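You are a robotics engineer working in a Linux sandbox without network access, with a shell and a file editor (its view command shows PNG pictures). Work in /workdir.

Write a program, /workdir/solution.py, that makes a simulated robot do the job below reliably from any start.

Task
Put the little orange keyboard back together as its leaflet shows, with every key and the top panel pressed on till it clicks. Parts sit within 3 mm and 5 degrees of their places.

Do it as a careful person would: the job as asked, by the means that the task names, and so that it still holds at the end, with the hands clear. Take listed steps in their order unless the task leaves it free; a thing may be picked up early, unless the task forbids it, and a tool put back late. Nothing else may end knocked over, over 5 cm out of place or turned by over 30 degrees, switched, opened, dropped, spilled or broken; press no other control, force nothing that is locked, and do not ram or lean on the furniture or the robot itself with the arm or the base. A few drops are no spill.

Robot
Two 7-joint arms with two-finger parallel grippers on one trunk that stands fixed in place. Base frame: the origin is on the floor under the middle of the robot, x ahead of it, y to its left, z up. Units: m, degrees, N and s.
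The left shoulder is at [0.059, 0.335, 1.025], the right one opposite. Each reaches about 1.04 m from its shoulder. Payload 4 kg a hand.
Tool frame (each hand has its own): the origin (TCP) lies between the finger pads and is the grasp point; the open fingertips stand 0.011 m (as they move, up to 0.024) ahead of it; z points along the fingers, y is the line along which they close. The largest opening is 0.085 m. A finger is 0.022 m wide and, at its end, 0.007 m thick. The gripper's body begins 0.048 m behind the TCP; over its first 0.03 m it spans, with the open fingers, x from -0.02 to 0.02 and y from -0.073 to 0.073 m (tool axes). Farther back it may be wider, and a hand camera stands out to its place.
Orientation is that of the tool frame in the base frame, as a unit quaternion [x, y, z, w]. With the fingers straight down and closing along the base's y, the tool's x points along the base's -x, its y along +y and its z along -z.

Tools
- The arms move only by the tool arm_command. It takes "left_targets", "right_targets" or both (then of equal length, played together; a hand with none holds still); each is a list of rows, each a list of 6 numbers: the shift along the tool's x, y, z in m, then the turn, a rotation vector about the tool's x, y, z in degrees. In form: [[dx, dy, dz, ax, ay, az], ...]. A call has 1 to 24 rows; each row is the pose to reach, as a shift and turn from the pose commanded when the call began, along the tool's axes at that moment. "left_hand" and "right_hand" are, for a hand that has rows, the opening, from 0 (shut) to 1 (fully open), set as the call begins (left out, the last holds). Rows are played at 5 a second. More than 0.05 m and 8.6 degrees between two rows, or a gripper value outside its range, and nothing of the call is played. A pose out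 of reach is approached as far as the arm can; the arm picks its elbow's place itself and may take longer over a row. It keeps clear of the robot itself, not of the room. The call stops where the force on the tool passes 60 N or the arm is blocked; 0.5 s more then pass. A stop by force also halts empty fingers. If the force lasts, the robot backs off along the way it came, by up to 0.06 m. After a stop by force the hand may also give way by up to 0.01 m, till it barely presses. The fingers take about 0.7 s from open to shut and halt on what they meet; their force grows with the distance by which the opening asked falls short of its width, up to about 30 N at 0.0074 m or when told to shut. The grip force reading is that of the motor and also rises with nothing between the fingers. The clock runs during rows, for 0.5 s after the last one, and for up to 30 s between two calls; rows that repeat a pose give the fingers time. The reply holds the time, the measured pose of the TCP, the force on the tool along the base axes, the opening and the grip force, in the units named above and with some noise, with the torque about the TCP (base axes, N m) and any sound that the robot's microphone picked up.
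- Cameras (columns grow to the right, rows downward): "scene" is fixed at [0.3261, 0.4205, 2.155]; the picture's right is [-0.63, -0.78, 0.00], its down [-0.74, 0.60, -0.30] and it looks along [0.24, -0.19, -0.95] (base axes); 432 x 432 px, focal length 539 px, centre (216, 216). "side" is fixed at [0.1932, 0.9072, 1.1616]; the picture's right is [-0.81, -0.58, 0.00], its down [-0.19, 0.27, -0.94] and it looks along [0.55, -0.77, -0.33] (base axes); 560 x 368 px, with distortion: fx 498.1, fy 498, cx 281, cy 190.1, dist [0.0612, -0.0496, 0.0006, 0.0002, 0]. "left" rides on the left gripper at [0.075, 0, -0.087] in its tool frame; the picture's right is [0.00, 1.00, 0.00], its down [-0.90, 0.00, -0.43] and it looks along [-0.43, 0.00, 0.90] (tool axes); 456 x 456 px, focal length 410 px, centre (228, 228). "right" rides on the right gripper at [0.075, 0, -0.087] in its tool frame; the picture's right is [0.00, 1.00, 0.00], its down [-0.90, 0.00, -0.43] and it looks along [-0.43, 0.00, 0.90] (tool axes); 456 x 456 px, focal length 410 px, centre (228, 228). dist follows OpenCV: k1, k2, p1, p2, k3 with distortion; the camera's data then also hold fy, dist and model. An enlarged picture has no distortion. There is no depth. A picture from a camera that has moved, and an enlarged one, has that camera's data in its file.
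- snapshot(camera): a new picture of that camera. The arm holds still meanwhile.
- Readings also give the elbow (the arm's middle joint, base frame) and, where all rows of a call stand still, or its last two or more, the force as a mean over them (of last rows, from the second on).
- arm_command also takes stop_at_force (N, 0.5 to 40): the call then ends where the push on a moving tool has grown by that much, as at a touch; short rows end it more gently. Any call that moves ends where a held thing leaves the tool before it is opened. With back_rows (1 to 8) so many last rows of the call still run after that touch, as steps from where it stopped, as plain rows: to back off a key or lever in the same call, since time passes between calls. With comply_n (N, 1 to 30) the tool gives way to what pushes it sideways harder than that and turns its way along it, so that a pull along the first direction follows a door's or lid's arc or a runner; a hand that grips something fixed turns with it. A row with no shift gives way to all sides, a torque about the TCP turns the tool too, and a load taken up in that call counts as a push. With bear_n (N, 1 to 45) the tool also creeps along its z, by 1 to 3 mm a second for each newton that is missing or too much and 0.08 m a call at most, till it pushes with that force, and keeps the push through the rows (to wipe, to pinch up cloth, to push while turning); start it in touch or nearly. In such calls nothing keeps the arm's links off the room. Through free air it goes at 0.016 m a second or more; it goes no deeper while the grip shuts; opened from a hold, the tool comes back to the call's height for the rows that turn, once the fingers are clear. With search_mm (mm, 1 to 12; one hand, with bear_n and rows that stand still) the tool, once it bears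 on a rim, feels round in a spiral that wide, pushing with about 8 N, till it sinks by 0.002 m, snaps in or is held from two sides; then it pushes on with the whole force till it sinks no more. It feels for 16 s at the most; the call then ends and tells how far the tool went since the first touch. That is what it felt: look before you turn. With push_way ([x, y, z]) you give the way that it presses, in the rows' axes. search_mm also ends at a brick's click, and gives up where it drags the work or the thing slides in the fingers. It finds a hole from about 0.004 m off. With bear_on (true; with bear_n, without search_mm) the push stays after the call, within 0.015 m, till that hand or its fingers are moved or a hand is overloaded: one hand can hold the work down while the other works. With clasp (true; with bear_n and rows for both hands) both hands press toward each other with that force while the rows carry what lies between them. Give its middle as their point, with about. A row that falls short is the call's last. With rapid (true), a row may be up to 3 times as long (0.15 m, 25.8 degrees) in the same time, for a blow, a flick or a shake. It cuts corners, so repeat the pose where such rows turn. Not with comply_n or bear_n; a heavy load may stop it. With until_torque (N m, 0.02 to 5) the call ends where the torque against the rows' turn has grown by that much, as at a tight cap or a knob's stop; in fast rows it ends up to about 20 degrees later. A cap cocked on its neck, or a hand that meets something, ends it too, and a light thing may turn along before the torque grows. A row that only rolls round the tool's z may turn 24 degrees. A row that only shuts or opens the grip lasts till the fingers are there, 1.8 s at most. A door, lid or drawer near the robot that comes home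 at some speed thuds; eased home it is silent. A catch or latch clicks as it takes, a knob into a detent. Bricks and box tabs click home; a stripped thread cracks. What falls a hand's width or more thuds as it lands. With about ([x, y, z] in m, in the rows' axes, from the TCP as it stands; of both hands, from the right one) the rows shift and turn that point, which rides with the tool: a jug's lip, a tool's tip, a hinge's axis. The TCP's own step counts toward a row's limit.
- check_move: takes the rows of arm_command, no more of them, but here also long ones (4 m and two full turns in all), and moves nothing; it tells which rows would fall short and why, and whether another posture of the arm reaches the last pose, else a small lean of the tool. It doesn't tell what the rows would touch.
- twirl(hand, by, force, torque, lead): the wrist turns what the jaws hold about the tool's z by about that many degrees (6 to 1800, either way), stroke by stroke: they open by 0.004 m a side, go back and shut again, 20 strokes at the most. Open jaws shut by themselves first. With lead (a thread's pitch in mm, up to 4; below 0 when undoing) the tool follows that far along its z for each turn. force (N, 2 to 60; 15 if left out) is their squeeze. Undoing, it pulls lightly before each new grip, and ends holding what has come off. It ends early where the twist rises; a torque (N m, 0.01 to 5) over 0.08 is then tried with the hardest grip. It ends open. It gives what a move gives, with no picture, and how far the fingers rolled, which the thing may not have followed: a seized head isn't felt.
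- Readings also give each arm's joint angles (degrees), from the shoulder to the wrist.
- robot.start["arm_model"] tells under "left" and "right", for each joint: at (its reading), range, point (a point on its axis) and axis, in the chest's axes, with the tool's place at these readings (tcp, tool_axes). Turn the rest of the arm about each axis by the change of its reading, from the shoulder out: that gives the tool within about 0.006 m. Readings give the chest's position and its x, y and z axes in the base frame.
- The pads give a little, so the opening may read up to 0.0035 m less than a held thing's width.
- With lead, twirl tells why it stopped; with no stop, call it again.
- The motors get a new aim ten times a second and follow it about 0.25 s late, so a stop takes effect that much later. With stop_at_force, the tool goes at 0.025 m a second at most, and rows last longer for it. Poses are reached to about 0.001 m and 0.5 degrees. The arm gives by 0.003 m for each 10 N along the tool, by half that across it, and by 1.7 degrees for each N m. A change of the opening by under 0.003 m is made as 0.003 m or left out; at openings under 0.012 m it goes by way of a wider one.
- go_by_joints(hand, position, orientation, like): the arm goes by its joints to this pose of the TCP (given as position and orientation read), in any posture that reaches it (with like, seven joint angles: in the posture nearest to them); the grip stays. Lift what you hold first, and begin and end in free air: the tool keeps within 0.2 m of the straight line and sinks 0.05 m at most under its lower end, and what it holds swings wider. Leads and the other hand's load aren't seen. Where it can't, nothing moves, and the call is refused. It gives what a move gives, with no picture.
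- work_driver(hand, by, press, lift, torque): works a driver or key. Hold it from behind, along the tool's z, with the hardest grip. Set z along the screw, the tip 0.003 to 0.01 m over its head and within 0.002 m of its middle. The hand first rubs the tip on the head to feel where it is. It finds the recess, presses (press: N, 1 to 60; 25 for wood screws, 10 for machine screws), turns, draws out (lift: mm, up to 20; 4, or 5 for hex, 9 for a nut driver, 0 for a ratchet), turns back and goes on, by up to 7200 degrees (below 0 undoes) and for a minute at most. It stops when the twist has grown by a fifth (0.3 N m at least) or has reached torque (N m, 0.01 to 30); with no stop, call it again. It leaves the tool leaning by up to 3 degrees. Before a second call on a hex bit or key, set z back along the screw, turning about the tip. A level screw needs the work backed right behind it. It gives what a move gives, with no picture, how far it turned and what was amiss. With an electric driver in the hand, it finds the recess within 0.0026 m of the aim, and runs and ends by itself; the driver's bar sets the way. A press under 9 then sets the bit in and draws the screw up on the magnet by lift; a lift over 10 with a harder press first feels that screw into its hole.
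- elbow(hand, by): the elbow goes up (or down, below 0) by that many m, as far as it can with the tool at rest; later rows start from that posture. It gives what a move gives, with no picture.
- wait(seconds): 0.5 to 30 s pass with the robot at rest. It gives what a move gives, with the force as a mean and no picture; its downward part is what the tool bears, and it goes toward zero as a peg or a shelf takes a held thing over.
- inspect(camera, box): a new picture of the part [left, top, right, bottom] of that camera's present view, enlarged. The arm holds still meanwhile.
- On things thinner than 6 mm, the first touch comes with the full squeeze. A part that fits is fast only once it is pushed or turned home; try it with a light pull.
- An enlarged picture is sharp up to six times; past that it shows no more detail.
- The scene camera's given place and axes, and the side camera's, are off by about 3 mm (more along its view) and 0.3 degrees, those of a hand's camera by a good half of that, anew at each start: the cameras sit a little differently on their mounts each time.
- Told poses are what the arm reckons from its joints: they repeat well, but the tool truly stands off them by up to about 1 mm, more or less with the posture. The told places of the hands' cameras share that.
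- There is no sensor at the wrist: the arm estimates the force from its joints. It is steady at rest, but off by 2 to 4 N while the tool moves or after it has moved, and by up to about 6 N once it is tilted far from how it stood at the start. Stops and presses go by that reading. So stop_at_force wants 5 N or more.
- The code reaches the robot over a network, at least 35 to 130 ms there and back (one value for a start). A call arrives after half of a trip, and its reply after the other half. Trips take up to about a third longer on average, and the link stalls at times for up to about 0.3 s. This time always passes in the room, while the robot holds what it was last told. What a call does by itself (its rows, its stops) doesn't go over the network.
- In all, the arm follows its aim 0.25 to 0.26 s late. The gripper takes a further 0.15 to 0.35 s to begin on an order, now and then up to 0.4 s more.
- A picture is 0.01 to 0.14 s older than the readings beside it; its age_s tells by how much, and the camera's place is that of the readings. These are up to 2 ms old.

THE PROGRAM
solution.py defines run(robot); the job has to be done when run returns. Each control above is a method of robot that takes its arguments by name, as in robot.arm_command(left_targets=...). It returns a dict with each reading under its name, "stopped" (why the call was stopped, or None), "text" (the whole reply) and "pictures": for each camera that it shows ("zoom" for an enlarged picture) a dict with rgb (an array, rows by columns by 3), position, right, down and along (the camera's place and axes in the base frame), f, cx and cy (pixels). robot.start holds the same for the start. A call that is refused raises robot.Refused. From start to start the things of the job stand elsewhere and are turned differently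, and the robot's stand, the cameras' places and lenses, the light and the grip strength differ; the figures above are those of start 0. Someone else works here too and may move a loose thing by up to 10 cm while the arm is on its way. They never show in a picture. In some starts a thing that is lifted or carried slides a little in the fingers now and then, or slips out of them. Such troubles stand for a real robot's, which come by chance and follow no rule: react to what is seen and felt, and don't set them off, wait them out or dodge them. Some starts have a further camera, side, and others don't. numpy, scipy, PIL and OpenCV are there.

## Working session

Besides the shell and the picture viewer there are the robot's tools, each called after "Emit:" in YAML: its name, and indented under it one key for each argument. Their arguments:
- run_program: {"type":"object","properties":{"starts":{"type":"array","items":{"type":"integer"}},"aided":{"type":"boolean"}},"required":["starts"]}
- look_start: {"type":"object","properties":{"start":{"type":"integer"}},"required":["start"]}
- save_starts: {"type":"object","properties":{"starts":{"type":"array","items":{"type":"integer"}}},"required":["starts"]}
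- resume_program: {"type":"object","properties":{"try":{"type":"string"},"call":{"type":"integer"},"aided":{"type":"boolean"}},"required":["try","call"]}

Start 0 reads:
time: 0.0
left_position: [0.5014, 0.2087, 0.9888]
left_orientation: [0.001, 1.0, 0.001, -0.001]
left_ft_force: [0.0, 0.0, 0.0]
left_torque: [0.0, 0.0, 0.0]
left_gripper_width: 0.0851
left_grasp_force: 0.0
left_joint angles: [-11.6, 29.0, -42.0, 87.0, 20.0, 71.8, 146.9]
left_elbow: [0.2549, 0.3771, 1.3951]
right_position: [0.4368, -0.1431, 1.0916]
right_orientation: [0.0, 1.0, 0.001, 0.0]
right_ft_force: [0.0, 0.0, 0.0]
right_torque: [0.0, 0.0, 0.0]
right_gripper_width: 0.0851
right_grasp_force: 0.0
right_joint angles: [-0.7, 18.7, -38.5, 79.8, 11.5, 85.4, 142.8]
right_elbow: [0.191, -0.3382, 1.425]
chest position: [0.0, -0.0001, 1.0249]
chest axes: [[1.0, -0.0004, 0.0], [0.0004, 1.0, 0.0], [0.0, 0.0, 1.0]]
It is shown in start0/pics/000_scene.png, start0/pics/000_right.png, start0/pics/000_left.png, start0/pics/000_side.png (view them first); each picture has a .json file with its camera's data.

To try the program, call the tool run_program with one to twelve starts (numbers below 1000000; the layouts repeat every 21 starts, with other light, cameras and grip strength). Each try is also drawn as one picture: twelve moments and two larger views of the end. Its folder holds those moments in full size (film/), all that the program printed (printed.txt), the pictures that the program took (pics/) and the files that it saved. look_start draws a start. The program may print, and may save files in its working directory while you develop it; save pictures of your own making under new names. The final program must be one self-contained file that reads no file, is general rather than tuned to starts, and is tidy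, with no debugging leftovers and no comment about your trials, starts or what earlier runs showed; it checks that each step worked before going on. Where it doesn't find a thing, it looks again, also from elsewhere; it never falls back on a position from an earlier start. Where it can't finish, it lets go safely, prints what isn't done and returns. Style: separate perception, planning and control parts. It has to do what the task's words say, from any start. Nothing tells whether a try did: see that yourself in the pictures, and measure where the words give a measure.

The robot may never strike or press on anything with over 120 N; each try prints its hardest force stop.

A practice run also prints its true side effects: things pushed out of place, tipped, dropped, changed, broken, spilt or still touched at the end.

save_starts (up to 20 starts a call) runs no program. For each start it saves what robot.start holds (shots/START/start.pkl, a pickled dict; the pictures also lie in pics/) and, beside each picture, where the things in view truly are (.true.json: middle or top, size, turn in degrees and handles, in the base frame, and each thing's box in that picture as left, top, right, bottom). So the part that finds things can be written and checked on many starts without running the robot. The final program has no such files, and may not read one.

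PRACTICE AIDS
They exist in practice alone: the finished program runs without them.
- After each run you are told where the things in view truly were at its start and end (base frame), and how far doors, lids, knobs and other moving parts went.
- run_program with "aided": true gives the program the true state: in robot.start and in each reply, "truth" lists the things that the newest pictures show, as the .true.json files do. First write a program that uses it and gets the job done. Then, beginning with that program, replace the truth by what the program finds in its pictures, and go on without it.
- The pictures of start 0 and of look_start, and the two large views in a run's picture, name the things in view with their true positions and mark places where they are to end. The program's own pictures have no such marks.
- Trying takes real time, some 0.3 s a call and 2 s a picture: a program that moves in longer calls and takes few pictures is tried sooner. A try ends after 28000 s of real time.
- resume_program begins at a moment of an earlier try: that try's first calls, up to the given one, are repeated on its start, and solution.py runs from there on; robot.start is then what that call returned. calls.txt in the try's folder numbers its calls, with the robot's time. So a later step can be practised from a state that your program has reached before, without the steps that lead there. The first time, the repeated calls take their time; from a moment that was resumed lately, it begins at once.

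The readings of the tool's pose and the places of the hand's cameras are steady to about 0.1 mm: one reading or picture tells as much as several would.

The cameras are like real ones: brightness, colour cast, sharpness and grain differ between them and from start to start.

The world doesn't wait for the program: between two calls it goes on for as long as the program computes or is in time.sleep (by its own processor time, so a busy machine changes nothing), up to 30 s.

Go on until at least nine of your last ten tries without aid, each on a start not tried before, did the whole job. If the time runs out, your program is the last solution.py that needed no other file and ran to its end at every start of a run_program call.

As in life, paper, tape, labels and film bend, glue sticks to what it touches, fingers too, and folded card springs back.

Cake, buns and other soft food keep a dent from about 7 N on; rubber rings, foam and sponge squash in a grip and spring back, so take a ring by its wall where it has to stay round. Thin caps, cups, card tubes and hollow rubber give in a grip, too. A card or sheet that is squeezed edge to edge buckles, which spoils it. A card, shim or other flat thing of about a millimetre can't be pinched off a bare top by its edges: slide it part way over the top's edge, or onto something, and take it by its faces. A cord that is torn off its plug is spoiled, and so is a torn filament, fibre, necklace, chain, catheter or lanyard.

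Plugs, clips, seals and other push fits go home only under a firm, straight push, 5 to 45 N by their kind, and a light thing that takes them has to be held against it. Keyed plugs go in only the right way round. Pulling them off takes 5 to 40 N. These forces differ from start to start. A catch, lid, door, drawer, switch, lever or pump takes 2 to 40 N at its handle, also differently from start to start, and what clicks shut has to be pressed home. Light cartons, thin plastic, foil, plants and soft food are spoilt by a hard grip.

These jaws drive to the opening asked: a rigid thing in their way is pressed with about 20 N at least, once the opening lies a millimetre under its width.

```bash
cd /workdir; ls -laR . | head -50; cat start0/pics/*.json; nproc; free -g; python3 -c "import cv2, scipy, numpy; print(cv2.__version__, scipy.__version__, numpy.__version__)"; pip list 2>/dev/null
```

```text
.:
total 16
drwxr-xr-x  4 agent agent 4096 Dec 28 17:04 .
drwxr-xr-x 22 root  root  4096 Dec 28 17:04 ..
drwxr-xr-x  2 agent agent 4096 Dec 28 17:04 pics
drwxr-xr-x  3 agent agent 4096 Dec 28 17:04 start0

./pics:
total 8
drwxr-xr-x 2 agent agent 4096 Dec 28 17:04 .
drwxr-xr-x 4 agent agent 4096 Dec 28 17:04 ..

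./start0:
total 12
drwxr-xr-x 3 agent agent 4096 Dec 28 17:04 .
drwxr-xr-x 4 agent agent 4096 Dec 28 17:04 ..
drwxr-xr-x 2 agent agent 4096 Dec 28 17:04 pics

./start0/pics:
total 1116
drwxr-xr-x 2 agent agent   4096 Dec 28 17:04 .
drwxr-xr-x 3 agent agent   4096 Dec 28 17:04 ..
-rw-r--r-- 1 agent agent    195 Jan  1  1970 000_left.json
-rw-r--r-- 1 agent agent 247295 Jan  1  1970 000_left.png
-rw-r--r-- 1 agent agent    197 Jan  1  1970 000_right.json
-rw-r--r-- 1 agent agent 278289 Jan  1  1970 000_right.png
-rw-r--r-- 1 agent agent    198 Jan  1  1970 000_scene.json
-rw-r--r-- 1 agent agent 329829 Jan  1  1970 000_scene.png
-rw-r--r-- 1 agent agent    273 Jan  1  1970 000_side.json
-rw-r--r-- 1 agent agent 256043 Jan  1  1970 000_side.png
{"position": [0.4264, 0.2086, 1.0758], "right": [0.0026, 1.0, 0.0002], "down": [0.9035, -0.0024, 0.4286], "along": [0.4286, -0.001, -0.9036], "f": 410.2, "cx": 228.0, "cy": 228.0, "age_s": 0.095}{"position": [0.3628, -0.1434, 1.1786], "right": [0.0016, 1.0, 0.0006], "down": [0.9028, -0.0017, 0.4301], "along": [0.4301, -0.0002, -0.9028], "f": 410.2, "cx": 228.0, "cy": 228.0, "age_s": 0.103}{"position": [0.3261, 0.4205, 2.155], "right": [-0.6305, -0.7762, 0.0], "down": [-0.7394, 0.6006, -0.3044], "along": [0.2362, -0.1919, -0.9526], "f": 539.3, "cx": 216.0, "cy": 216.0, "age_s": 0.088}{"position": [0.1932, 0.9072, 1.1616], "right": [-0.814, -0.5809, 0.0], "down": [-0.19, 0.2663, -0.945], "along": [0.5489, -0.7692, -0.3271], "f": 498.1, "cx": 281.0, "cy": 190.1, "fy": 498.0, "dist": [0.0612, -0.0496, 0.0006, 0.0002, 0], "model": "radial", "age_s": 0.078}2
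               total        used        free      shared  buff/cache   available
Mem:               3           0           3           0           0           3
Swap:              0           0           0
4.12.0 1.16.1 2.3.5
```

View /workdir/start0/pics/000_scene.png

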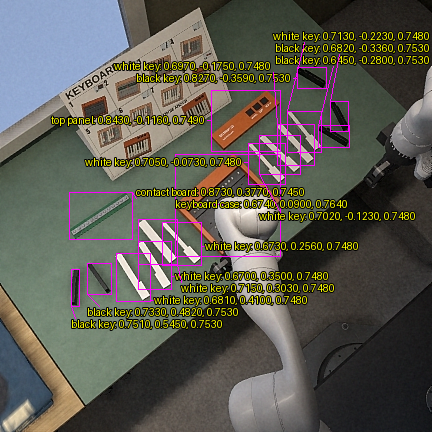

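View /workdir/start0/pics/000_right.png

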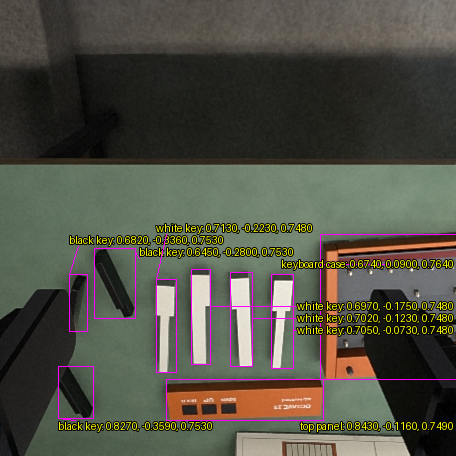

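View /workdir/start0/pics/000_left.png

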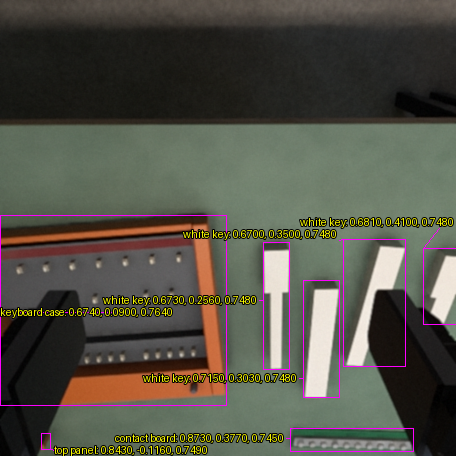

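View /workdir/start0/pics/000_side.png

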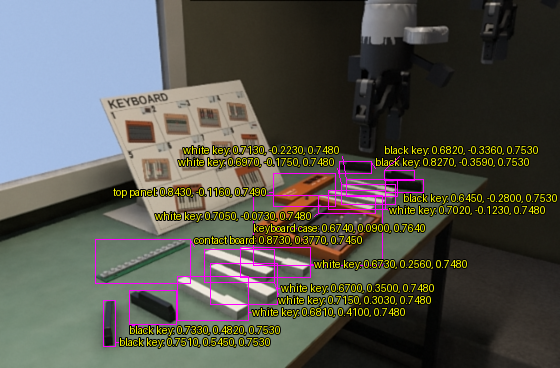

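Emit:
save_starts:
  starts: [0,1,2,3,4,5,6,7,8,9,10,11,12,13,14,15,16,17,18,19]

```text
shots/0: start.pkl, pics/000_scene.true.json, pics/000_right.true.json, pics/000_left.true.json, pics/000_side.true.json
shots/1: start.pkl, pics/000_scene.true.json, pics/000_right.true.json, pics/000_left.true.json, pics/000_side.true.json
shots/2: start.pkl, pics/000_scene.true.json, pics/000_right.true.json, pics/000_left.true.json, pics/000_side.true.json
shots/3: start.pkl, pics/000_scene.true.json, pics/000_right.true.json, pics/000_left.true.json, pics/000_side.true.json
shots/4: start.pkl, pics/000_scene.true.json, pics/000_right.true.json, pics/000_left.true.json, pics/000_side.true.json
shots/5: start.pkl, pics/000_scene.true.json, pics/000_right.true.json, pics/000_left.true.json, pics/000_side.true.json
shots/6: start.pkl, pics/000_scene.true.json, pics/000_right.true.json, pics/000_left.true.json, pics/000_side.true.json
shots/7: start.pkl, pics/000_scene.true.json, pics/000_right.true.json, pics/000_left.true.json, pics/000_side.true.json
shots/8: start.pkl, pics/000_scene.true.json, pics/000_right.true.json, pics/000_left.true.json, pics/000_side.true.json
shots/9: start.pkl, pics/000_scene.true.json, pics/000_right.true.json, pics/000_left.true.json, pics/000_side.true.json
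shots/10: start.pkl, pics/000_scene.true.json, pics/000_right.true.json, pics/000_left.true.json, pics/000_side.true.json
shots/11: start.pkl, pics/000_scene.true.json, pics/000_right.true.json, pics/000_left.true.json, pics/000_side.true.json
shots/12: start.pkl, pics/000_scene.true.json, pics/000_right.true.json, pics/000_left.true.json, pics/000_side.true.json
shots/13: start.pkl, pics/000_scene.true.json, pics/000_right.true.json, pics/000_left.true.json, pics/000_side.true.json
shots/14: start.pkl, pics/000_scene.true.json, pics/000_right.true.json, pics/000_left.true.json, pics/000_side.true.json
shots/15: start.pkl, pics/000_scene.true.json, pics/000_right.true.json, pics/000_left.true.json, pics/000_side.true.json
shots/16: start.pkl, pics/000_scene.true.json, pics/000_right.true.json, pics/000_left.true.json, pics/000_side.true.json
shots/17: start.pkl, pics/000_scene.true.json, pics/000_right.true.json, pics/000_left.true.json, pics/000_side.true.json
shots/18: start.pkl, pics/000_scene.true.json, pics/000_right.true.json, pics/000_left.true.json, pics/000_side.true.json
shots/19: start.pkl, pics/000_scene.true.json, pics/000_right.true.json, pics/000_left.true.json, pics/000_side.true.json
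```

```bash
cd /workdir; ls -R shots | head -40; cat shots/0/pics/*scene*.true.json; python3 -c "
import pickle
d=pickle.load(open('shots/0/start.pkl','rb'))
for k,v in d.items():
    if k!='pictures': print(k,':',v)
for k,v in d['pictures'].items(): print(k,{a:(b if a!='rgb' else b.shape) for a,b in v.items()})
"
```

```text
shots:
0
1
10
11
12
13
14
15
16
17
18
19
2
3
4
5
6
7
8
9

shots/0:
pics
start.pkl

shots/0/pics:
000_left.json
000_left.png
000_left.true.json
000_right.json
000_right.png
000_right.true.json
000_scene.json
000_scene.png
000_scene.true.json
000_side.json
000_side.png
000_side.true.json

{"time_s": 0.0, "things": [{"name": "keyboard case", "centre": [0.674, 0.09, 0.764], "size": [0.22, 0.185, 0.047], "yaw": -85.0, "tilt": 0, "foot_top_z": [0.74, 0.787], "box": [175, 154, 280, 256]}, {"name": "contact board", "centre": [0.873, 0.377, 0.745], "size": [0.184, 0.032, 0.011], "yaw": -93.0, "tilt": 0, "foot_top_z": [0.74, 0.751], "box": [69, 192, 132, 239]}, {"name": "black key", "centre": [0.733, 0.482, 0.753], "size": [0.011, 0.093, 0.026], "yaw": -92.0, "tilt": 0, "foot_top_z": [0.74, 0.766], "box": [87, 263, 111, 294]}, {"name": "black key", "centre": [0.751, 0.545, 0.753], "size": [0.011, 0.093, 0.026], "yaw": -128.0, "tilt": 0, "foot_top_z": [0.74, 0.766], "box": [71, 269, 79, 306]}, {"name": "black key", "centre": [0.645, -0.28, 0.753], "size": [0.011, 0.093, 0.026], "yaw": -74.0, "tilt": 0, "foot_top_z": [0.74, 0.766], "box": [318, 125, 349, 147]}, {"name": "black key", "centre": [0.827, -0.359, 0.753], "size": [0.011, 0.093, 0.026], "yaw": -74.0, "tilt": 0, "foot_top_z": [0.74, 0.766], "box": [297, 67, 326, 88]}, {"name": "black key", "centre": [0.682, -0.336, 0.753], "size": [0.011, 0.093, 0.026], "yaw": -107.0, "tilt": 0, "foot_top_z": [0.74,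 0.766], "box": [330, 101, 348, 131]}, {"name": "white key", "centre": [0.702, -0.123, 0.748], "size": [0.022, 0.14, 0.016], "yaw": -87.0, "tilt": 0, "foot_top_z": [0.74, 0.756], "box": [259, 135, 300, 174]}, {"name": "white key", "centre": [0.673, 0.256, 0.748], "size": [0.022, 0.14, 0.016], "yaw": -87.0, "tilt": 0, "foot_top_z": [0.74, 0.756], "box": [162, 222, 201, 265]}, {"name": "white key", "centre": [0.67, 0.35, 0.748], "size": [0.022, 0.14, 0.016], "yaw": -95.0, "tilt": 0, "foot_top_z": [0.74, 0.756], "box": [138, 241, 171, 289]}, {"name": "white key", "centre": [0.681, 0.41, 0.748], "size": [0.022, 0.14, 0.016], "yaw": -96.0, "tilt": 0, "foot_top_z": [0.74, 0.756], "box": [116, 253, 150, 301]}, {"name": "white key", "centre": [0.705, -0.073, 0.748], "size": [0.022, 0.14, 0.016], "yaw": -91.0, "tilt": 0, "foot_top_z": [0.74, 0.756], "box": [248, 143, 285, 184]}, {"name": "white key", "centre": [0.713, -0.223, 0.748], "size": [0.022, 0.14, 0.016], "yaw": -95.0, "tilt": 0, "foot_top_z": [0.74, 0.756], "box": [287, 111, 321, 152]}, {"name": "white key", "centre": [0.697, -0.175, 0.748], "size": [0.022, 0.14, 0.016], "yaw": -91.0, "tilt": 0, "foot_top_z": [0.74, 0.756], "box": [277, 124, 314, 165]}, {"name": "white key", "centre": [0.715, 0.303, 0.748], "size": [0.022, 0.14, 0.016], "yaw": -89.0, "tilt": 0, "foot_top_z": [0.74, 0.756], "box": [138, 219, 177, 264]}, {"name": "top panel", "centre": [0.843, -0.116, 0.749], "size": [0.22, 0.056, 0.019], "yaw": -87.0, "tilt": 0, "foot_top_z": [0.74, 0.759], "box": [211, 90, 280, 151]}]}stopped : None
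text : time: 0.0
left_position: [0.5014, 0.2087, 0.9888]
left_orientation: [0.001, 1.0, 0.001, -0.001]
left_ft_force: [0.0, 0.0, 0.0]
left_torque: [0.0, 0.0, 0.0]
left_gripper_width: 0.0851
left_grasp_force: 0.0
left_joint angles: [-11.6, 29.0, -42.0, 87.0, 20.0, 71.8, 146.9]
left_elbow: [0.2549, 0.3771, 1.3951]
right_position: [0.4368, -0.1431, 1.0916]
right_orientation: [0.0, 1.0, 0.001, 0.0]
right_ft_force: [0.0, 0.0, 0.0]
right_torque: [0.0, 0.0, 0.0]
right_gripper_width: 0.0851
right_grasp_force: 0.0
right_joint angles: [-0.7, 18.7, -38.5, 79.8, 11.5, 85.4, 142.8]
right_elbow: [0.191, -0.3382, 1.425]
chest position: [0.0, -0.0001, 1.0249]
chest axes: [[1.0, -0.0004, 0.0], [0.0004, 1.0, 0.0], [0.0, 0.0, 1.0]]
time : 0.0
left_position : [0.5014, 0.2087, 0.9888]
left_orientation : [0.001, 1.0, 0.001, -0.001]
left_ft_force : [0.0, 0.0, 0.0]
left_torque : [0.0, 0.0, 0.0]
left_gripper_width : 0.0851
left_grasp_force : 0.0
left_joint angles : [-11.6, 29.0, -42.0, 87.0, 20.0, 71.8, 146.9]
left_elbow : [0.2549, 0.3771, 1.3951]
right_position : [0.4368, -0.1431, 1.0916]
right_orientation : [0.0, 1.0, 0.001, 0.0]
right_ft_force : [0.0, 0.0, 0.0]
right_torque : [0.0, 0.0, 0.0]
right_gripper_width : 0.0851
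right_grasp_force : 0.0
right_joint angles : [-0.7, 18.7, -38.5, 79.8, 11.5, 85.4, 142.8]
right_elbow : [0.191, -0.3382, 1.425]
chest position : [0.0, -0.0001, 1.0249]
chest axes : [[1.0, -0.0004, 0.0], [0.0004, 1.0, 0.0], [0.0, 0.0, 1.0]]
arm_model : {'left': {'at': [-11.64, 28.99, -42.03, 87.01, 20.01, 71.8, 146.94], 'range': [[-175.0, 175.0], [-126.0, 126.0], [-175.0, 175.0], [2.0, 145.0], [-175.0, 175.0], [-117.0, 117.0], [-175.0, 175.0]], 'point': [[0.06, 0.33, -0.1284], [0.0589, 0.3353, 0.0], [0.1575, 0.3621, 0.184], [0.2547, 0.3773, 0.3701], [0.4177, 0.2637, 0.3067], [0.5018, 0.2086, 0.2735], [0.5016, 0.2087, 0.106]], 'axis': [[0.0, 0.0, -1.0], [-0.2017, 0.9794, 0.0], [0.4747, 0.0978, 0.8747], [0.4237, 0.8457, -0.3245], [0.7951, -0.5188, -0.3139], [0.5466, 0.8374, 0.0004], [-0.0011, 0.0013, -1.0]], 'slides': [False, False, False, False, False, False, False], 'tcp': [0.5014, 0.2089, -0.036], 'tool_axes': [[-1.0, 0.0012, 0.0011], [0.0012, 1.0, 0.0013], [-0.0011, 0.0013, -1.0]]}, 'right': {'at': [-0.65, 18.7, -38.45, 79.79, 11.49, 85.38, 142.76], 'range': [[-175.0, 175.0], [-126.0, 126.0], [-175.0, 175.0], [2.0, 145.0], [-175.0, 175.0], [-117.0, 117.0], [-175.0, 175.0]], 'point': [[0.06, -0.33, -0.1284], [0.0599, -0.3354, 0.0], [0.1273, -0.3425, 0.1993], [0.191, -0.3382, 0.3998], [0.3528, -0.2075, 0.3846], [0.4368, -0.1435, 0.3762], [0.4368, -0.1431, 0.2087]], 'axis': [[0.0, 0.0, 1.0], [0.0114, 0.9999, 0.0], [-0.3206, 0.0036, -0.9472], [-0.5801, 0.7898, 0.1994], [-0.7938, -0.603, 0.0792], [-0.6048, 0.7963, 0.0008], [-0.0006, -0.0015, 1.0]], 'slides': [False, False, False, False, False, False, False], 'tcp': [0.4369, -0.1429, 0.0667], 'tool_axes': [[-1.0, 0.0004, -0.0006], [0.0004, 1.0, 0.0015], [0.0006, 0.0015, -1.0]]}}
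scene {'position': array([0.3261, 0.4205, 2.155 ]), 'right': array([-0.6305, -0.7762,  0.    ]), 'down': array([-0.7394,  0.6006, -0.3044]), 'along': array([ 0.2362, -0.1919, -0.9526]), 'f': 539.3, 'cx': 216.0, 'cy': 216.0, 'age_s': 0.088, 'rgb': (432, 432, 3)}
right {'position': array([ 0.3628, -0.1434,  1.1786]), 'right': array([1.6e-03, 1.0e+00, 6.0e-04]), 'down': array([ 0.9028, -0.0017,  0.4301]), 'along': array([ 4.301e-01, -2.000e-04, -9.028e-01]), 'f': 410.2, 'cx': 228.0, 'cy': 228.0, 'age_s': 0.103, 'rgb': (456, 456, 3)}
left {'position': array([0.4264, 0.2086, 1.0758]), 'right': array([2.6e-03, 1.0e+00, 2.0e-04]), 'down': array([ 0.9035, -0.0024,  0.4286]), 'along': array([ 0.4286, -0.001 , -0.9036]), 'f': 410.2, 'cx': 228.0, 'cy': 228.0, 'age_s': 0.095, 'rgb': (456, 456, 3)}
side {'position': array([0.1932, 0.9072, 1.1616]), 'right': array([-0.814 , -0.5809,  0.    ]), 'down': array([-0.19  ,  0.2663, -0.945 ]), 'along': array([ 0.5489, -0.7692, -0.3271]), 'f': 498.1, 'cx': 281.0, 'cy': 190.1, 'fy': 498.0, 'dist': array([ 0.0612, -0.0496,  0.0006,  0.0002,  0.    ]), 'model': 'radial', 'age_s': 0.078, 'rgb': (368, 560, 3)}
```

```bash
cd /workdir; mkdir -p w; cat > w/mont.py <<'E'
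import sys,cv2,numpy as np
def mont(files,cols,out,scale=1.0,label=True):
    ims=[cv2.imread(f) if isinstance(f,str) else f for f in files]
    ims=[cv2.resize(i,None,fx=scale,fy=scale,interpolation=cv2.INTER_AREA if scale<1 else cv2.INTER_CUBIC) for i in ims]
    h=max(i.shape[0] for i in ims);w=max(i.shape[1] for i in ims)
    rows=(len(ims)+cols-1)//cols
    M=np.zeros((rows*h,cols*w,3),np.uint8)
    for k,i in enumerate(ims):
        r,c=divmod(k,cols);M[r*h:r*h+i.shape[0],c*w:c*w+i.shape[1]]=i
        if label and isinstance(files[k],str): cv2.putText(M,files[k][-28:],(c*w+3,r*h+12),0,0.4,(0,255,255),1)
    cv2.imwrite(out,M)
if __name__=='__main__':
    mont(sys.argv[4:],int(sys.argv[2]),sys.argv[1],float(sys.argv[3]))
E
python3 w/mont.py w/a.png 4 1 $(for i in 0 1 2 3 4 5 6 7 8 9 10 11; do echo shots/$i/pics/000_scene.png; done)
python3 - <<'E'
import pickle,json,numpy as np
for s in range(20):
    d=pickle.load(open(f'shots/{s}/start.pkl','rb'))
    t=json.load(open(f'shots/{s}/pics/000_scene.true.json'))['things']
    print(s,list(d['pictures']),d['left_position'],d['right_position'],d['chest position'],d['pictures']['scene']['position'],d['pictures']['scene']['f'],d['pictures']['scene']['rgb'].shape,d['pictures']['left']['f'],d['pictures']['left']['rgb'].shape)
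    for x in t:
        if 'key' not in x['name'] or 'case' in x['name']: print('    ',x['name'],x['centre'],x['size'],x['yaw'],x['foot_top_z'])
    for n in ('white key','black key'):
        a=np.array([x['centre']+[x['yaw']] for x in t if x['name']==n]); print('    ',n,len(a),a.min(0),a.max(0))
E
```

```text
0 ['scene', 'right', 'left', 'side'] [0.5014, 0.2087, 0.9888] [0.4368, -0.1431, 1.0916] [0.0, -0.0001, 1.0249] [0.3261 0.4205 2.155 ] 539.3 (432, 432, 3) 410.2 (456, 456, 3)
     keyboard case [0.674, 0.09, 0.764] [0.22, 0.185, 0.047] -85.0 [0.74, 0.787]
     contact board [0.873, 0.377, 0.745] [0.184, 0.032, 0.011] -93.0 [0.74, 0.751]
     top panel [0.843, -0.116, 0.749] [0.22, 0.056, 0.019] -87.0 [0.74, 0.759]
     white key 8 [  0.67   -0.223   0.748 -96.   ] [  0.715   0.41    0.748 -87.   ]
     black key 5 [   0.645   -0.359    0.753 -128.   ] [  0.827   0.545   0.753 -74.   ]
1 ['scene', 'right', 'left', 'side'] [0.4885, 0.2379, 1.0512] [0.4921, -0.2306, 0.9983] [0.0001, -0.0002, 1.0248] [ 0.4308 -0.3884  2.1447] 488.2 (432, 432, 3) 410.2 (456, 456, 3)
     keyboard case [0.714, 0.081, 0.764] [0.22, 0.185, 0.047] -89.0 [0.74, 0.787]
     contact board [0.834, 0.367, 0.745] [0.184, 0.032, 0.011] -96.0 [0.74, 0.751]
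     top panel [0.882, -0.204, 0.749] [0.22, 0.056, 0.019] -70.0 [0.74, 0.759]
     white key 8 [  0.648  -0.217   0.748 -97.   ] [  0.728   0.406   0.748 -82.   ]
     black key 5 [   0.588   -0.386    0.753 -101.   ] [  0.735   0.523   0.753 -55.   ]
2 ['scene', 'right', 'left', 'side'] [0.4075, 0.2134, 1.0823] [0.4916, -0.2316, 1.0073] [0.0, 0.0002, 1.0247] [ 0.409  -0.1645  1.8185] 434.6 (432, 432, 3) 410.2 (456, 456, 3)
     keyboard case [0.698, 0.085, 0.764] [0.22, 0.185, 0.047] -87.0 [0.74, 0.787]
     contact board [0.857, 0.366, 0.745] [0.184, 0.032, 0.011] -98.0 [0.74, 0.751]
     top panel [0.849, -0.211, 0.749] [0.22, 0.056, 0.019] -89.0 [0.74, 0.759]
     white key 8 [  0.651  -0.231   0.748 -98.   ] [  0.732   0.418   0.748 -76.   ]
     black key 5 [   0.701   -0.387    0.753 -111.   ] [  0.769   0.555   0.753 -84.   ]
3 ['scene', 'right', 'left', 'side'] [0.4288, 0.1672, 1.0819] [0.4989, -0.2162, 1.0442] [0.0001, -0.0001, 1.0247] [0.2469 0.2875 2.1719] 541.2 (432, 432, 3) 410.2 (456, 456, 3)
     keyboard case [0.7, 0.104, 0.764] [0.22, 0.185, 0.047] -92.0 [0.74, 0.787]
     contact board [0.841, 0.317, 0.745] [0.184, 0.032, 0.011] -93.0 [0.74, 0.751]
     top panel [0.854, -0.15, 0.749] [0.22, 0.056, 0.019] -90.0 [0.74, 0.759]
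     white key 8 [  0.624  -0.229   0.748 -95.   ] [  0.723   0.411   0.748 -77.   ]
     black key 5 [   0.603   -0.41     0.753 -115.   ] [  0.763   0.506   0.753 -70.   ]
4 ['scene', 'right', 'left', 'side'] [0.5053, 0.1999, 1.0038] [0.4427, -0.1241, 1.0385] [0.0001, -0.0001, 1.0248] [0.4674 0.4    1.8427] 367.7 (432, 432, 3) 410.2 (456, 456, 3)
     keyboard case [0.688, 0.084, 0.764] [0.22, 0.185, 0.047] -87.0 [0.74, 0.787]
     contact board [0.855, 0.33, 0.745] [0.184, 0.032, 0.011] -85.0 [0.74, 0.751]
     top panel [0.852, -0.144, 0.749] [0.22, 0.056, 0.019] -89.0 [0.74, 0.759]
     white key 8 [  0.655  -0.234   0.748 -99.   ] [  0.73    0.424   0.748 -78.   ]
     black key 5 [   0.598   -0.363    0.753 -106.   ] [  0.754   0.477   0.753 -92.   ]
5 ['scene', 'right', 'left', 'side'] [0.4979, 0.2176, 1.0353] [0.4913, -0.2312, 0.9858] [0.0, -0.0001, 1.0249] [0.3884 0.1137 1.8939] 351.6 (432, 432, 3) 410.2 (456, 456, 3)
     keyboard case [0.726, 0.081, 0.764] [0.22, 0.185, 0.047] -91.0 [0.74, 0.787]
     contact board [0.864, 0.247, 0.745] [0.184, 0.032, 0.011] -82.0 [0.74, 0.751]
     top panel [0.875, -0.211, 0.749] [0.22, 0.056, 0.019] -95.0 [0.74, 0.759]
     white key 8 [  0.693  -0.224   0.748 -97.   ] [  0.742   0.419   0.748 -86.   ]
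     black key 5 [  0.615  -0.369   0.753 -93.   ] [  0.741   0.515   0.753 -75.   ]
6 ['scene', 'right', 'left', 'side'] [0.4981, 0.2922, 0.9887] [0.4439, -0.1215, 1.0923] [-0.0001, -0.0, 1.0248] [ 0.4578 -0.0298  1.8821] 380.1 (432, 432, 3) 410.2 (456, 456, 3)
     keyboard case [0.679, 0.096, 0.764] [0.22, 0.185, 0.047] -97.0 [0.74, 0.787]
     contact board [0.828, 0.37, 0.745] [0.184, 0.032, 0.011] -86.0 [0.74, 0.751]
     top panel [0.85, -0.17, 0.749] [0.22, 0.056, 0.019] -90.0 [0.74, 0.759]
     white key 8 [  0.655  -0.231   0.748 -94.   ] [  0.732   0.423   0.748 -84.   ]
     black key 5 [  0.582  -0.39    0.753 -97.   ] [  0.726   0.544   0.753 -54.   ]
7 ['scene', 'right', 'left', 'side'] [0.5056, 0.1993, 1.0133] [0.441, -0.1302, 1.0429] [-0.0, 0.0001, 1.0247] [ 0.4635 -0.1023  1.8495] 448.4 (432, 432, 3) 410.2 (456, 456, 3)
     keyboard case [0.689, 0.081, 0.764] [0.22, 0.185, 0.047] -92.0 [0.74, 0.787]
     contact board [0.83, 0.316, 0.745] [0.184, 0.032, 0.011] -85.0 [0.74, 0.751]
     top panel [0.849, -0.224, 0.749] [0.22, 0.056, 0.019] -91.0 [0.74, 0.759]
     white key 8 [   0.638   -0.235    0.748 -101.   ] [  0.764   0.409   0.748 -85.   ]
     black key 5 [  0.593  -0.365   0.753 -95.   ] [  0.71    0.525   0.753 -72.   ]
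8 ['scene', 'right', 'left', 'side'] [0.4781, 0.2582, 1.0564] [0.5065, -0.1968, 0.9989] [0.0, -0.0002, 1.0248] [ 0.4483 -0.018   1.8545] 420.6 (432, 432, 3) 410.2 (456, 456, 3)
     keyboard case [0.735, 0.109, 0.764] [0.22, 0.185, 0.047] -89.0 [0.74, 0.787]
     contact board [0.891, 0.381, 0.745] [0.184, 0.032, 0.011] -77.0 [0.74, 0.751]
     top panel [0.876, -0.22, 0.749] [0.22, 0.056, 0.019] -93.0 [0.74, 0.759]
     white key 8 [  0.619  -0.231   0.748 -95.   ] [  0.743   0.413   0.748 -79.   ]
     black key 5 [   0.642   -0.304    0.753 -107.   ] [  0.786   0.476   0.753 -78.   ]
9 ['scene', 'right', 'left', 'side'] [0.498, 0.2168, 1.0019] [0.4358, -0.1461, 1.0725] [-0.0, 0.0002, 1.025] [0.4006 0.3053 1.8341] 387.1 (432, 432, 3) 410.2 (456, 456, 3)
     keyboard case [0.694, 0.097, 0.764] [0.22, 0.185, 0.047] -82.0 [0.74, 0.787]
     contact board [0.846, 0.358, 0.745] [0.184, 0.032, 0.011] -106.0 [0.74, 0.751]
     top panel [0.852, -0.189, 0.749] [0.22, 0.056, 0.019] -84.0 [0.74, 0.759]
     white key 8 [  0.684  -0.222   0.748 -93.   ] [  0.723   0.417   0.748 -82.   ]
     black key 5 [   0.619   -0.388    0.753 -117.   ] [  0.731   0.517   0.753 -77.   ]
10 ['scene', 'right', 'left', 'side'] [0.4961, 0.2223, 1.0483] [0.4476, -0.1048, 1.053] [-0.0, -0.0001, 1.0248] [ 0.4278 -0.0908  1.8487] 419.6 (432, 432, 3) 410.2 (456, 456, 3)
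     keyboard case [0.695, 0.085, 0.764] [0.22, 0.185, 0.047] -95.0 [0.74, 0.787]
     contact board [0.872, 0.296, 0.745] [0.184, 0.032, 0.011] -69.0 [0.74, 0.751]
     top panel [0.851, -0.044, 0.749] [0.22, 0.056, 0.019] -90.0 [0.74, 0.759]
     white key 8 [  0.656  -0.226   0.748 -99.   ] [  0.731   0.425   0.748 -77.   ]
     black key 5 [   0.602   -0.38     0.753 -124.   ] [  0.804   0.542   0.753 -69.   ]
11 ['scene', 'right', 'left', 'side'] [0.4925, 0.23, 1.0381] [0.4473, -0.107, 1.0409] [-0.0, -0.0, 1.0246] [0.4708 0.0647 1.8771] 368.6 (432, 432, 3) 410.2 (456, 456, 3)
     keyboard case [0.724, 0.107, 0.764] [0.22, 0.185, 0.047] -93.0 [0.74, 0.787]
     contact board [0.859, 0.324, 0.745] [0.184, 0.032, 0.011] -87.0 [0.74, 0.751]
     top panel [0.873, -0.134, 0.749] [0.22, 0.056, 0.019] -89.0 [0.74, 0.759]
     white key 8 [   0.624   -0.24     0.748 -103.   ] [  0.739   0.419   0.748 -83.   ]
     black key 5 [  0.667  -0.366   0.753 -98.   ] [  0.751   0.549   0.753 -78.   ]
12 ['scene', 'right', 'left', 'side'] [0.5408, 0.3175, 0.9929] [0.4296, -0.1636, 1.0915] [0.0001, -0.0001, 1.0248] [0.4358 0.008  1.8699] 388.8 (432, 432, 3) 410.2 (456, 456, 3)
     keyboard case [0.719, 0.096, 0.764] [0.22, 0.185, 0.047] -95.0 [0.74, 0.787]
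     contact board [0.883, 0.35, 0.745] [0.184, 0.032, 0.011] -89.0 [0.74, 0.751]
     top panel [0.858, -0.175, 0.749] [0.22, 0.056, 0.019] -97.0 [0.74, 0.759]
     white key 8 [  0.636  -0.224   0.748 -93.   ] [  0.743   0.428   0.748 -86.   ]
     black key 5 [  0.664  -0.389   0.753 -90.   ] [  0.823   0.56    0.753 -56.   ]
13 ['scene', 'right', 'left', 'side'] [0.4734, 0.2674, 1.0428] [0.5175, -0.1659, 1.0385] [-0.0001, 0.0003, 1.0248] [0.4517 0.097  1.8511] 363.8 (432, 432, 3) 410.2 (456, 456, 3)
     keyboard case [0.693, 0.094, 0.764] [0.22, 0.185, 0.047] -96.0 [0.74, 0.787]
     contact board [0.855, 0.245, 0.745] [0.184, 0.032, 0.011] -93.0 [0.74, 0.751]
     top panel [0.869, -0.144, 0.749] [0.22, 0.056, 0.019] -97.0 [0.74, 0.759]
     white key 8 [  0.611  -0.23    0.748 -96.   ] [  0.727   0.422   0.748 -86.   ]
     black key 5 [   0.658   -0.376    0.753 -125.   ] [  0.848   0.529   0.753 -64.   ]
14 ['scene', 'right', 'left', 'side'] [0.4719, 0.2699, 1.092] [0.4335, -0.154, 1.0834] [0.0001, -0.0, 1.0248] [0.4379 0.3483 1.8534] 421.8 (432, 432, 3) 410.2 (456, 456, 3)
     keyboard case [0.7, 0.079, 0.764] [0.22, 0.185, 0.047] -90.0 [0.74, 0.787]
     contact board [0.843, 0.339, 0.745] [0.184, 0.032, 0.011] -103.0 [0.74, 0.751]
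     top panel [0.867, -0.213, 0.749] [0.22, 0.056, 0.019] -98.0 [0.74, 0.759]
     white key 8 [  0.682  -0.23    0.748 -97.   ] [  0.73    0.404   0.748 -79.   ]
     black key 5 [  0.647  -0.406   0.753 -96.   ] [  0.753   0.555   0.753 -70.   ]
15 ['scene', 'right', 'left', 'side'] [0.4848, 0.2452, 1.0156] [0.4158, -0.1966, 1.082] [-0.0, 0.0, 1.0248] [0.4251 0.2012 1.8636] 358.4 (432, 432, 3) 410.2 (456, 456, 3)
     keyboard case [0.669, 0.094, 0.764] [0.22, 0.185, 0.047] -101.0 [0.74, 0.787]
     contact board [0.837, 0.312, 0.745] [0.184, 0.032, 0.011] -87.0 [0.74, 0.751]
     top panel [0.843, -0.193, 0.749] [0.22, 0.056, 0.019] -88.0 [0.74, 0.759]
     white key 8 [  0.659  -0.238   0.748 -95.   ] [  0.722   0.415   0.748 -86.   ]
     black key 5 [   0.664   -0.38     0.753 -102.   ] [  0.766   0.546   0.753 -70.   ]
16 ['scene', 'right', 'left', 'side'] [0.4872, 0.2403, 1.0492] [0.5143, -0.1766, 1.0123] [-0.0001, -0.0, 1.0249] [ 0.4669 -0.2404  1.846 ] 369.8 (432, 432, 3) 410.2 (456, 456, 3)
     keyboard case [0.727, 0.09, 0.764] [0.22, 0.185, 0.047] -86.0 [0.74, 0.787]
     contact board [0.932, 0.347, 0.745] [0.184, 0.032, 0.011] -99.0 [0.74, 0.751]
     top panel [0.844, -0.162, 0.749] [0.22, 0.056, 0.019] -92.0 [0.74, 0.759]
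     white key 8 [  0.609  -0.222   0.748 -95.   ] [  0.714   0.4     0.748 -85.   ]
     black key 5 [   0.581   -0.389    0.753 -105.   ] [  0.83    0.523   0.753 -85.   ]
17 ['scene', 'right', 'left', 'side'] [0.4851, 0.2427, 1.0379] [0.442, -0.1251, 1.086] [0.0001, -0.0, 1.0249] [0.4396 0.1349 1.866 ] 346.0 (432, 432, 3) 410.2 (456, 456, 3)
     keyboard case [0.673, 0.087, 0.764] [0.22, 0.185, 0.047] -86.0 [0.74, 0.787]
     contact board [0.86, 0.37, 0.745] [0.184, 0.032, 0.011] -94.0 [0.74, 0.751]
     top panel [0.885, -0.21, 0.749] [0.22, 0.056, 0.019] -118.0 [0.74, 0.759]
     white key 8 [  0.66   -0.219   0.748 -96.   ] [  0.715   0.419   0.748 -82.   ]
     black key 5 [  0.651  -0.367   0.753 -99.   ] [  0.757   0.556   0.753 -77.   ]
18 ['scene', 'right', 'left', 'side'] [0.4243, 0.1761, 1.0904] [0.5263, -0.1353, 1.0092] [0.0002, -0.0, 1.0249] [0.4885 0.1836 1.844 ] 360.6 (432, 432, 3) 410.2 (456, 456, 3)
     keyboard case [0.695, 0.097, 0.764] [0.22, 0.185, 0.047] -96.0 [0.74, 0.787]
     contact board [0.872, 0.299, 0.745] [0.184, 0.032, 0.011] -91.0 [0.74, 0.751]
     top panel [0.861, -0.171, 0.749] [0.22, 0.056, 0.019] -85.0 [0.74, 0.759]
     white key 8 [  0.62   -0.224   0.748 -95.   ] [  0.76    0.425   0.748 -82.   ]
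     black key 5 [   0.582   -0.38     0.753 -112.   ] [  0.75    0.502   0.753 -85.   ]
19 ['scene', 'right', 'left', 'side'] [0.423, 0.1814, 1.0832] [0.4943, -0.2253, 1.0437] [0.0002, 0.0001, 1.0246] [0.4422 0.4189 1.8432] 359.8 (432, 432, 3) 410.2 (456, 456, 3)
     keyboard case [0.731, 0.091, 0.764] [0.22, 0.185, 0.047] -101.0 [0.74, 0.787]
     contact board [0.826, 0.374, 0.745] [0.184, 0.032, 0.011] -92.0 [0.74, 0.751]
     top panel [0.846, -0.17, 0.749] [0.22, 0.056, 0.019] -85.0 [0.74, 0.759]
     white key 8 [  0.634  -0.219   0.748 -92.   ] [  0.729   0.413   0.748 -85.   ]
     black key 5 [  0.603  -0.358   0.753 -92.   ] [  0.684   0.529   0.753 -71.   ]
```

View /workdir/w/a.png

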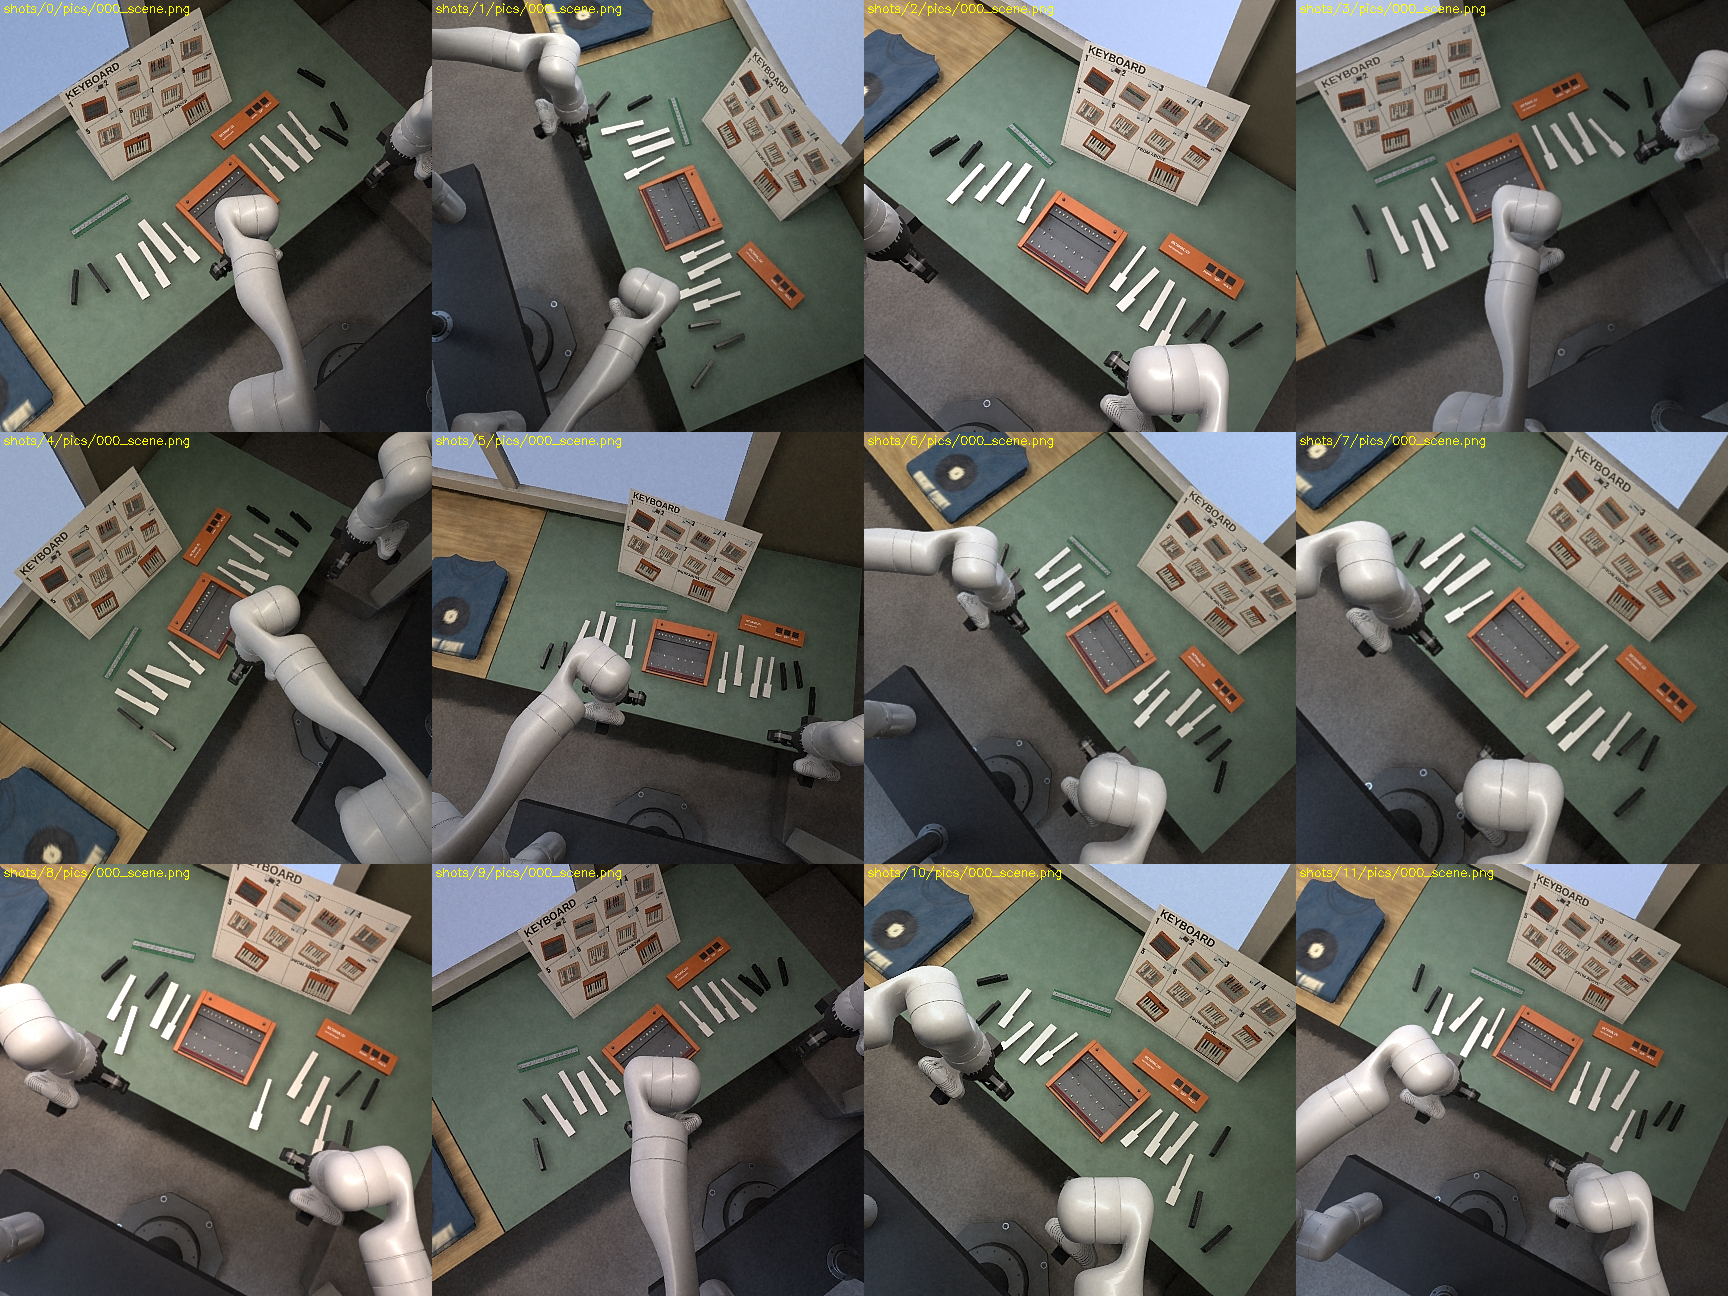

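```bash
cd /workdir; cat > w/base.py <<'E'
import numpy as np, cv2, pickle, time
from scipy.spatial.transform import Rotation as Rot
DOWN=np.array([[-1.,0,0],[0,1,0],[0,0,-1]])
def rz(a): return Rot.from_euler('z',a,degrees=True).as_matrix()
def ry(a): return Rot.from_euler('y',a,degrees=True).as_matrix()
def rx(a): return Rot.from_euler('x',a,degrees=True).as_matrix()
class Bot:
    def __init__(s,robot):
        s.r=robot; s.last=robot.start
        s.cmd={h:s.pose(h) for h in('left','right')}
        s.n=0
    def pose(s,h):
        return np.array(s.last[h+'_position']),Rot.from_quat(s.last[h+'_orientation']).as_matrix()
    def move(s,h,p,R=None,grip=None,step=0.04,ang=7,**kw):
        p0,R0=s.cmd[h]; p=np.array(p,float); R=R0 if R is None else R
        d=R0.T@(p-p0); w=Rot.from_matrix(R0.T@R).as_rotvec(degrees=True)
        n=int(max(1,np.ceil(np.linalg.norm(d)/step),np.ceil(np.linalg.norm(w)/ang)))
        if n>24:
            s.move(h,(p+p0)/2,R0@Rot.from_rotvec(w/2,degrees=True).as_matrix(),grip,step,ang,**kw)
            return s.move(h,p,R,grip,step,ang,**kw)
        rows=[list(map(float,np.r_[d,w]*(i+1)/n)) for i in range(n)]
        a={h+'_targets':rows}
        if grip is not None: a[h+'_hand']=grip
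        s.last=s.r.arm_command(**a,**kw)
        s.cmd[h]=(p,R)
        if s.last['stopped']: s.cmd[h]=s.pose(h); print('STOP',s.last['stopped'])
        return s.last
    def save(s,name,pic):
        cv2.imwrite(name+'.png',pic['rgb'][...,::-1]); pickle.dump(pic,open(name+'.pkl','wb'))
    def snap(s,c,name):
        r=s.r.snapshot(camera=c); pic=r['pictures'][c]; s.save(name,pic); return pic
    def zoom(s,c,box,name):
        r=s.r.inspect(camera=c,box=list(box)); pic=r['pictures']['zoom']; s.save(name,pic); return pic
E
cat w/base.py > solution.py; cat >> solution.py <<'E'
def run(robot):
    b=Bot(robot)
    z=b.zoom('scene',[50,0,250,200],'z_scene')
    print({k:(v if k!='rgb' else v.shape) for k,v in z.items()})
    r=b.move('left',[0.62,0.15,1.08],ry(-35)@DOWN)
    print(r['text']); print(r.keys(), r['pictures'].keys())
    b.snap('left','l1')
    for i,(x,y) in enumerate([(0,0),(228,0),(0,228),(228,228)]):
        b.zoom('left',[x,y,x+228,y+228],f'l1_{i}')
    r=b.move('left',[0.70,0.09,0.93],ry(25)@DOWN)
    print(r['text'])
    b.snap('left','l2')
    b.zoom('left',[60,60,396,396],'l2z')
E
```

```text
(no output)
```

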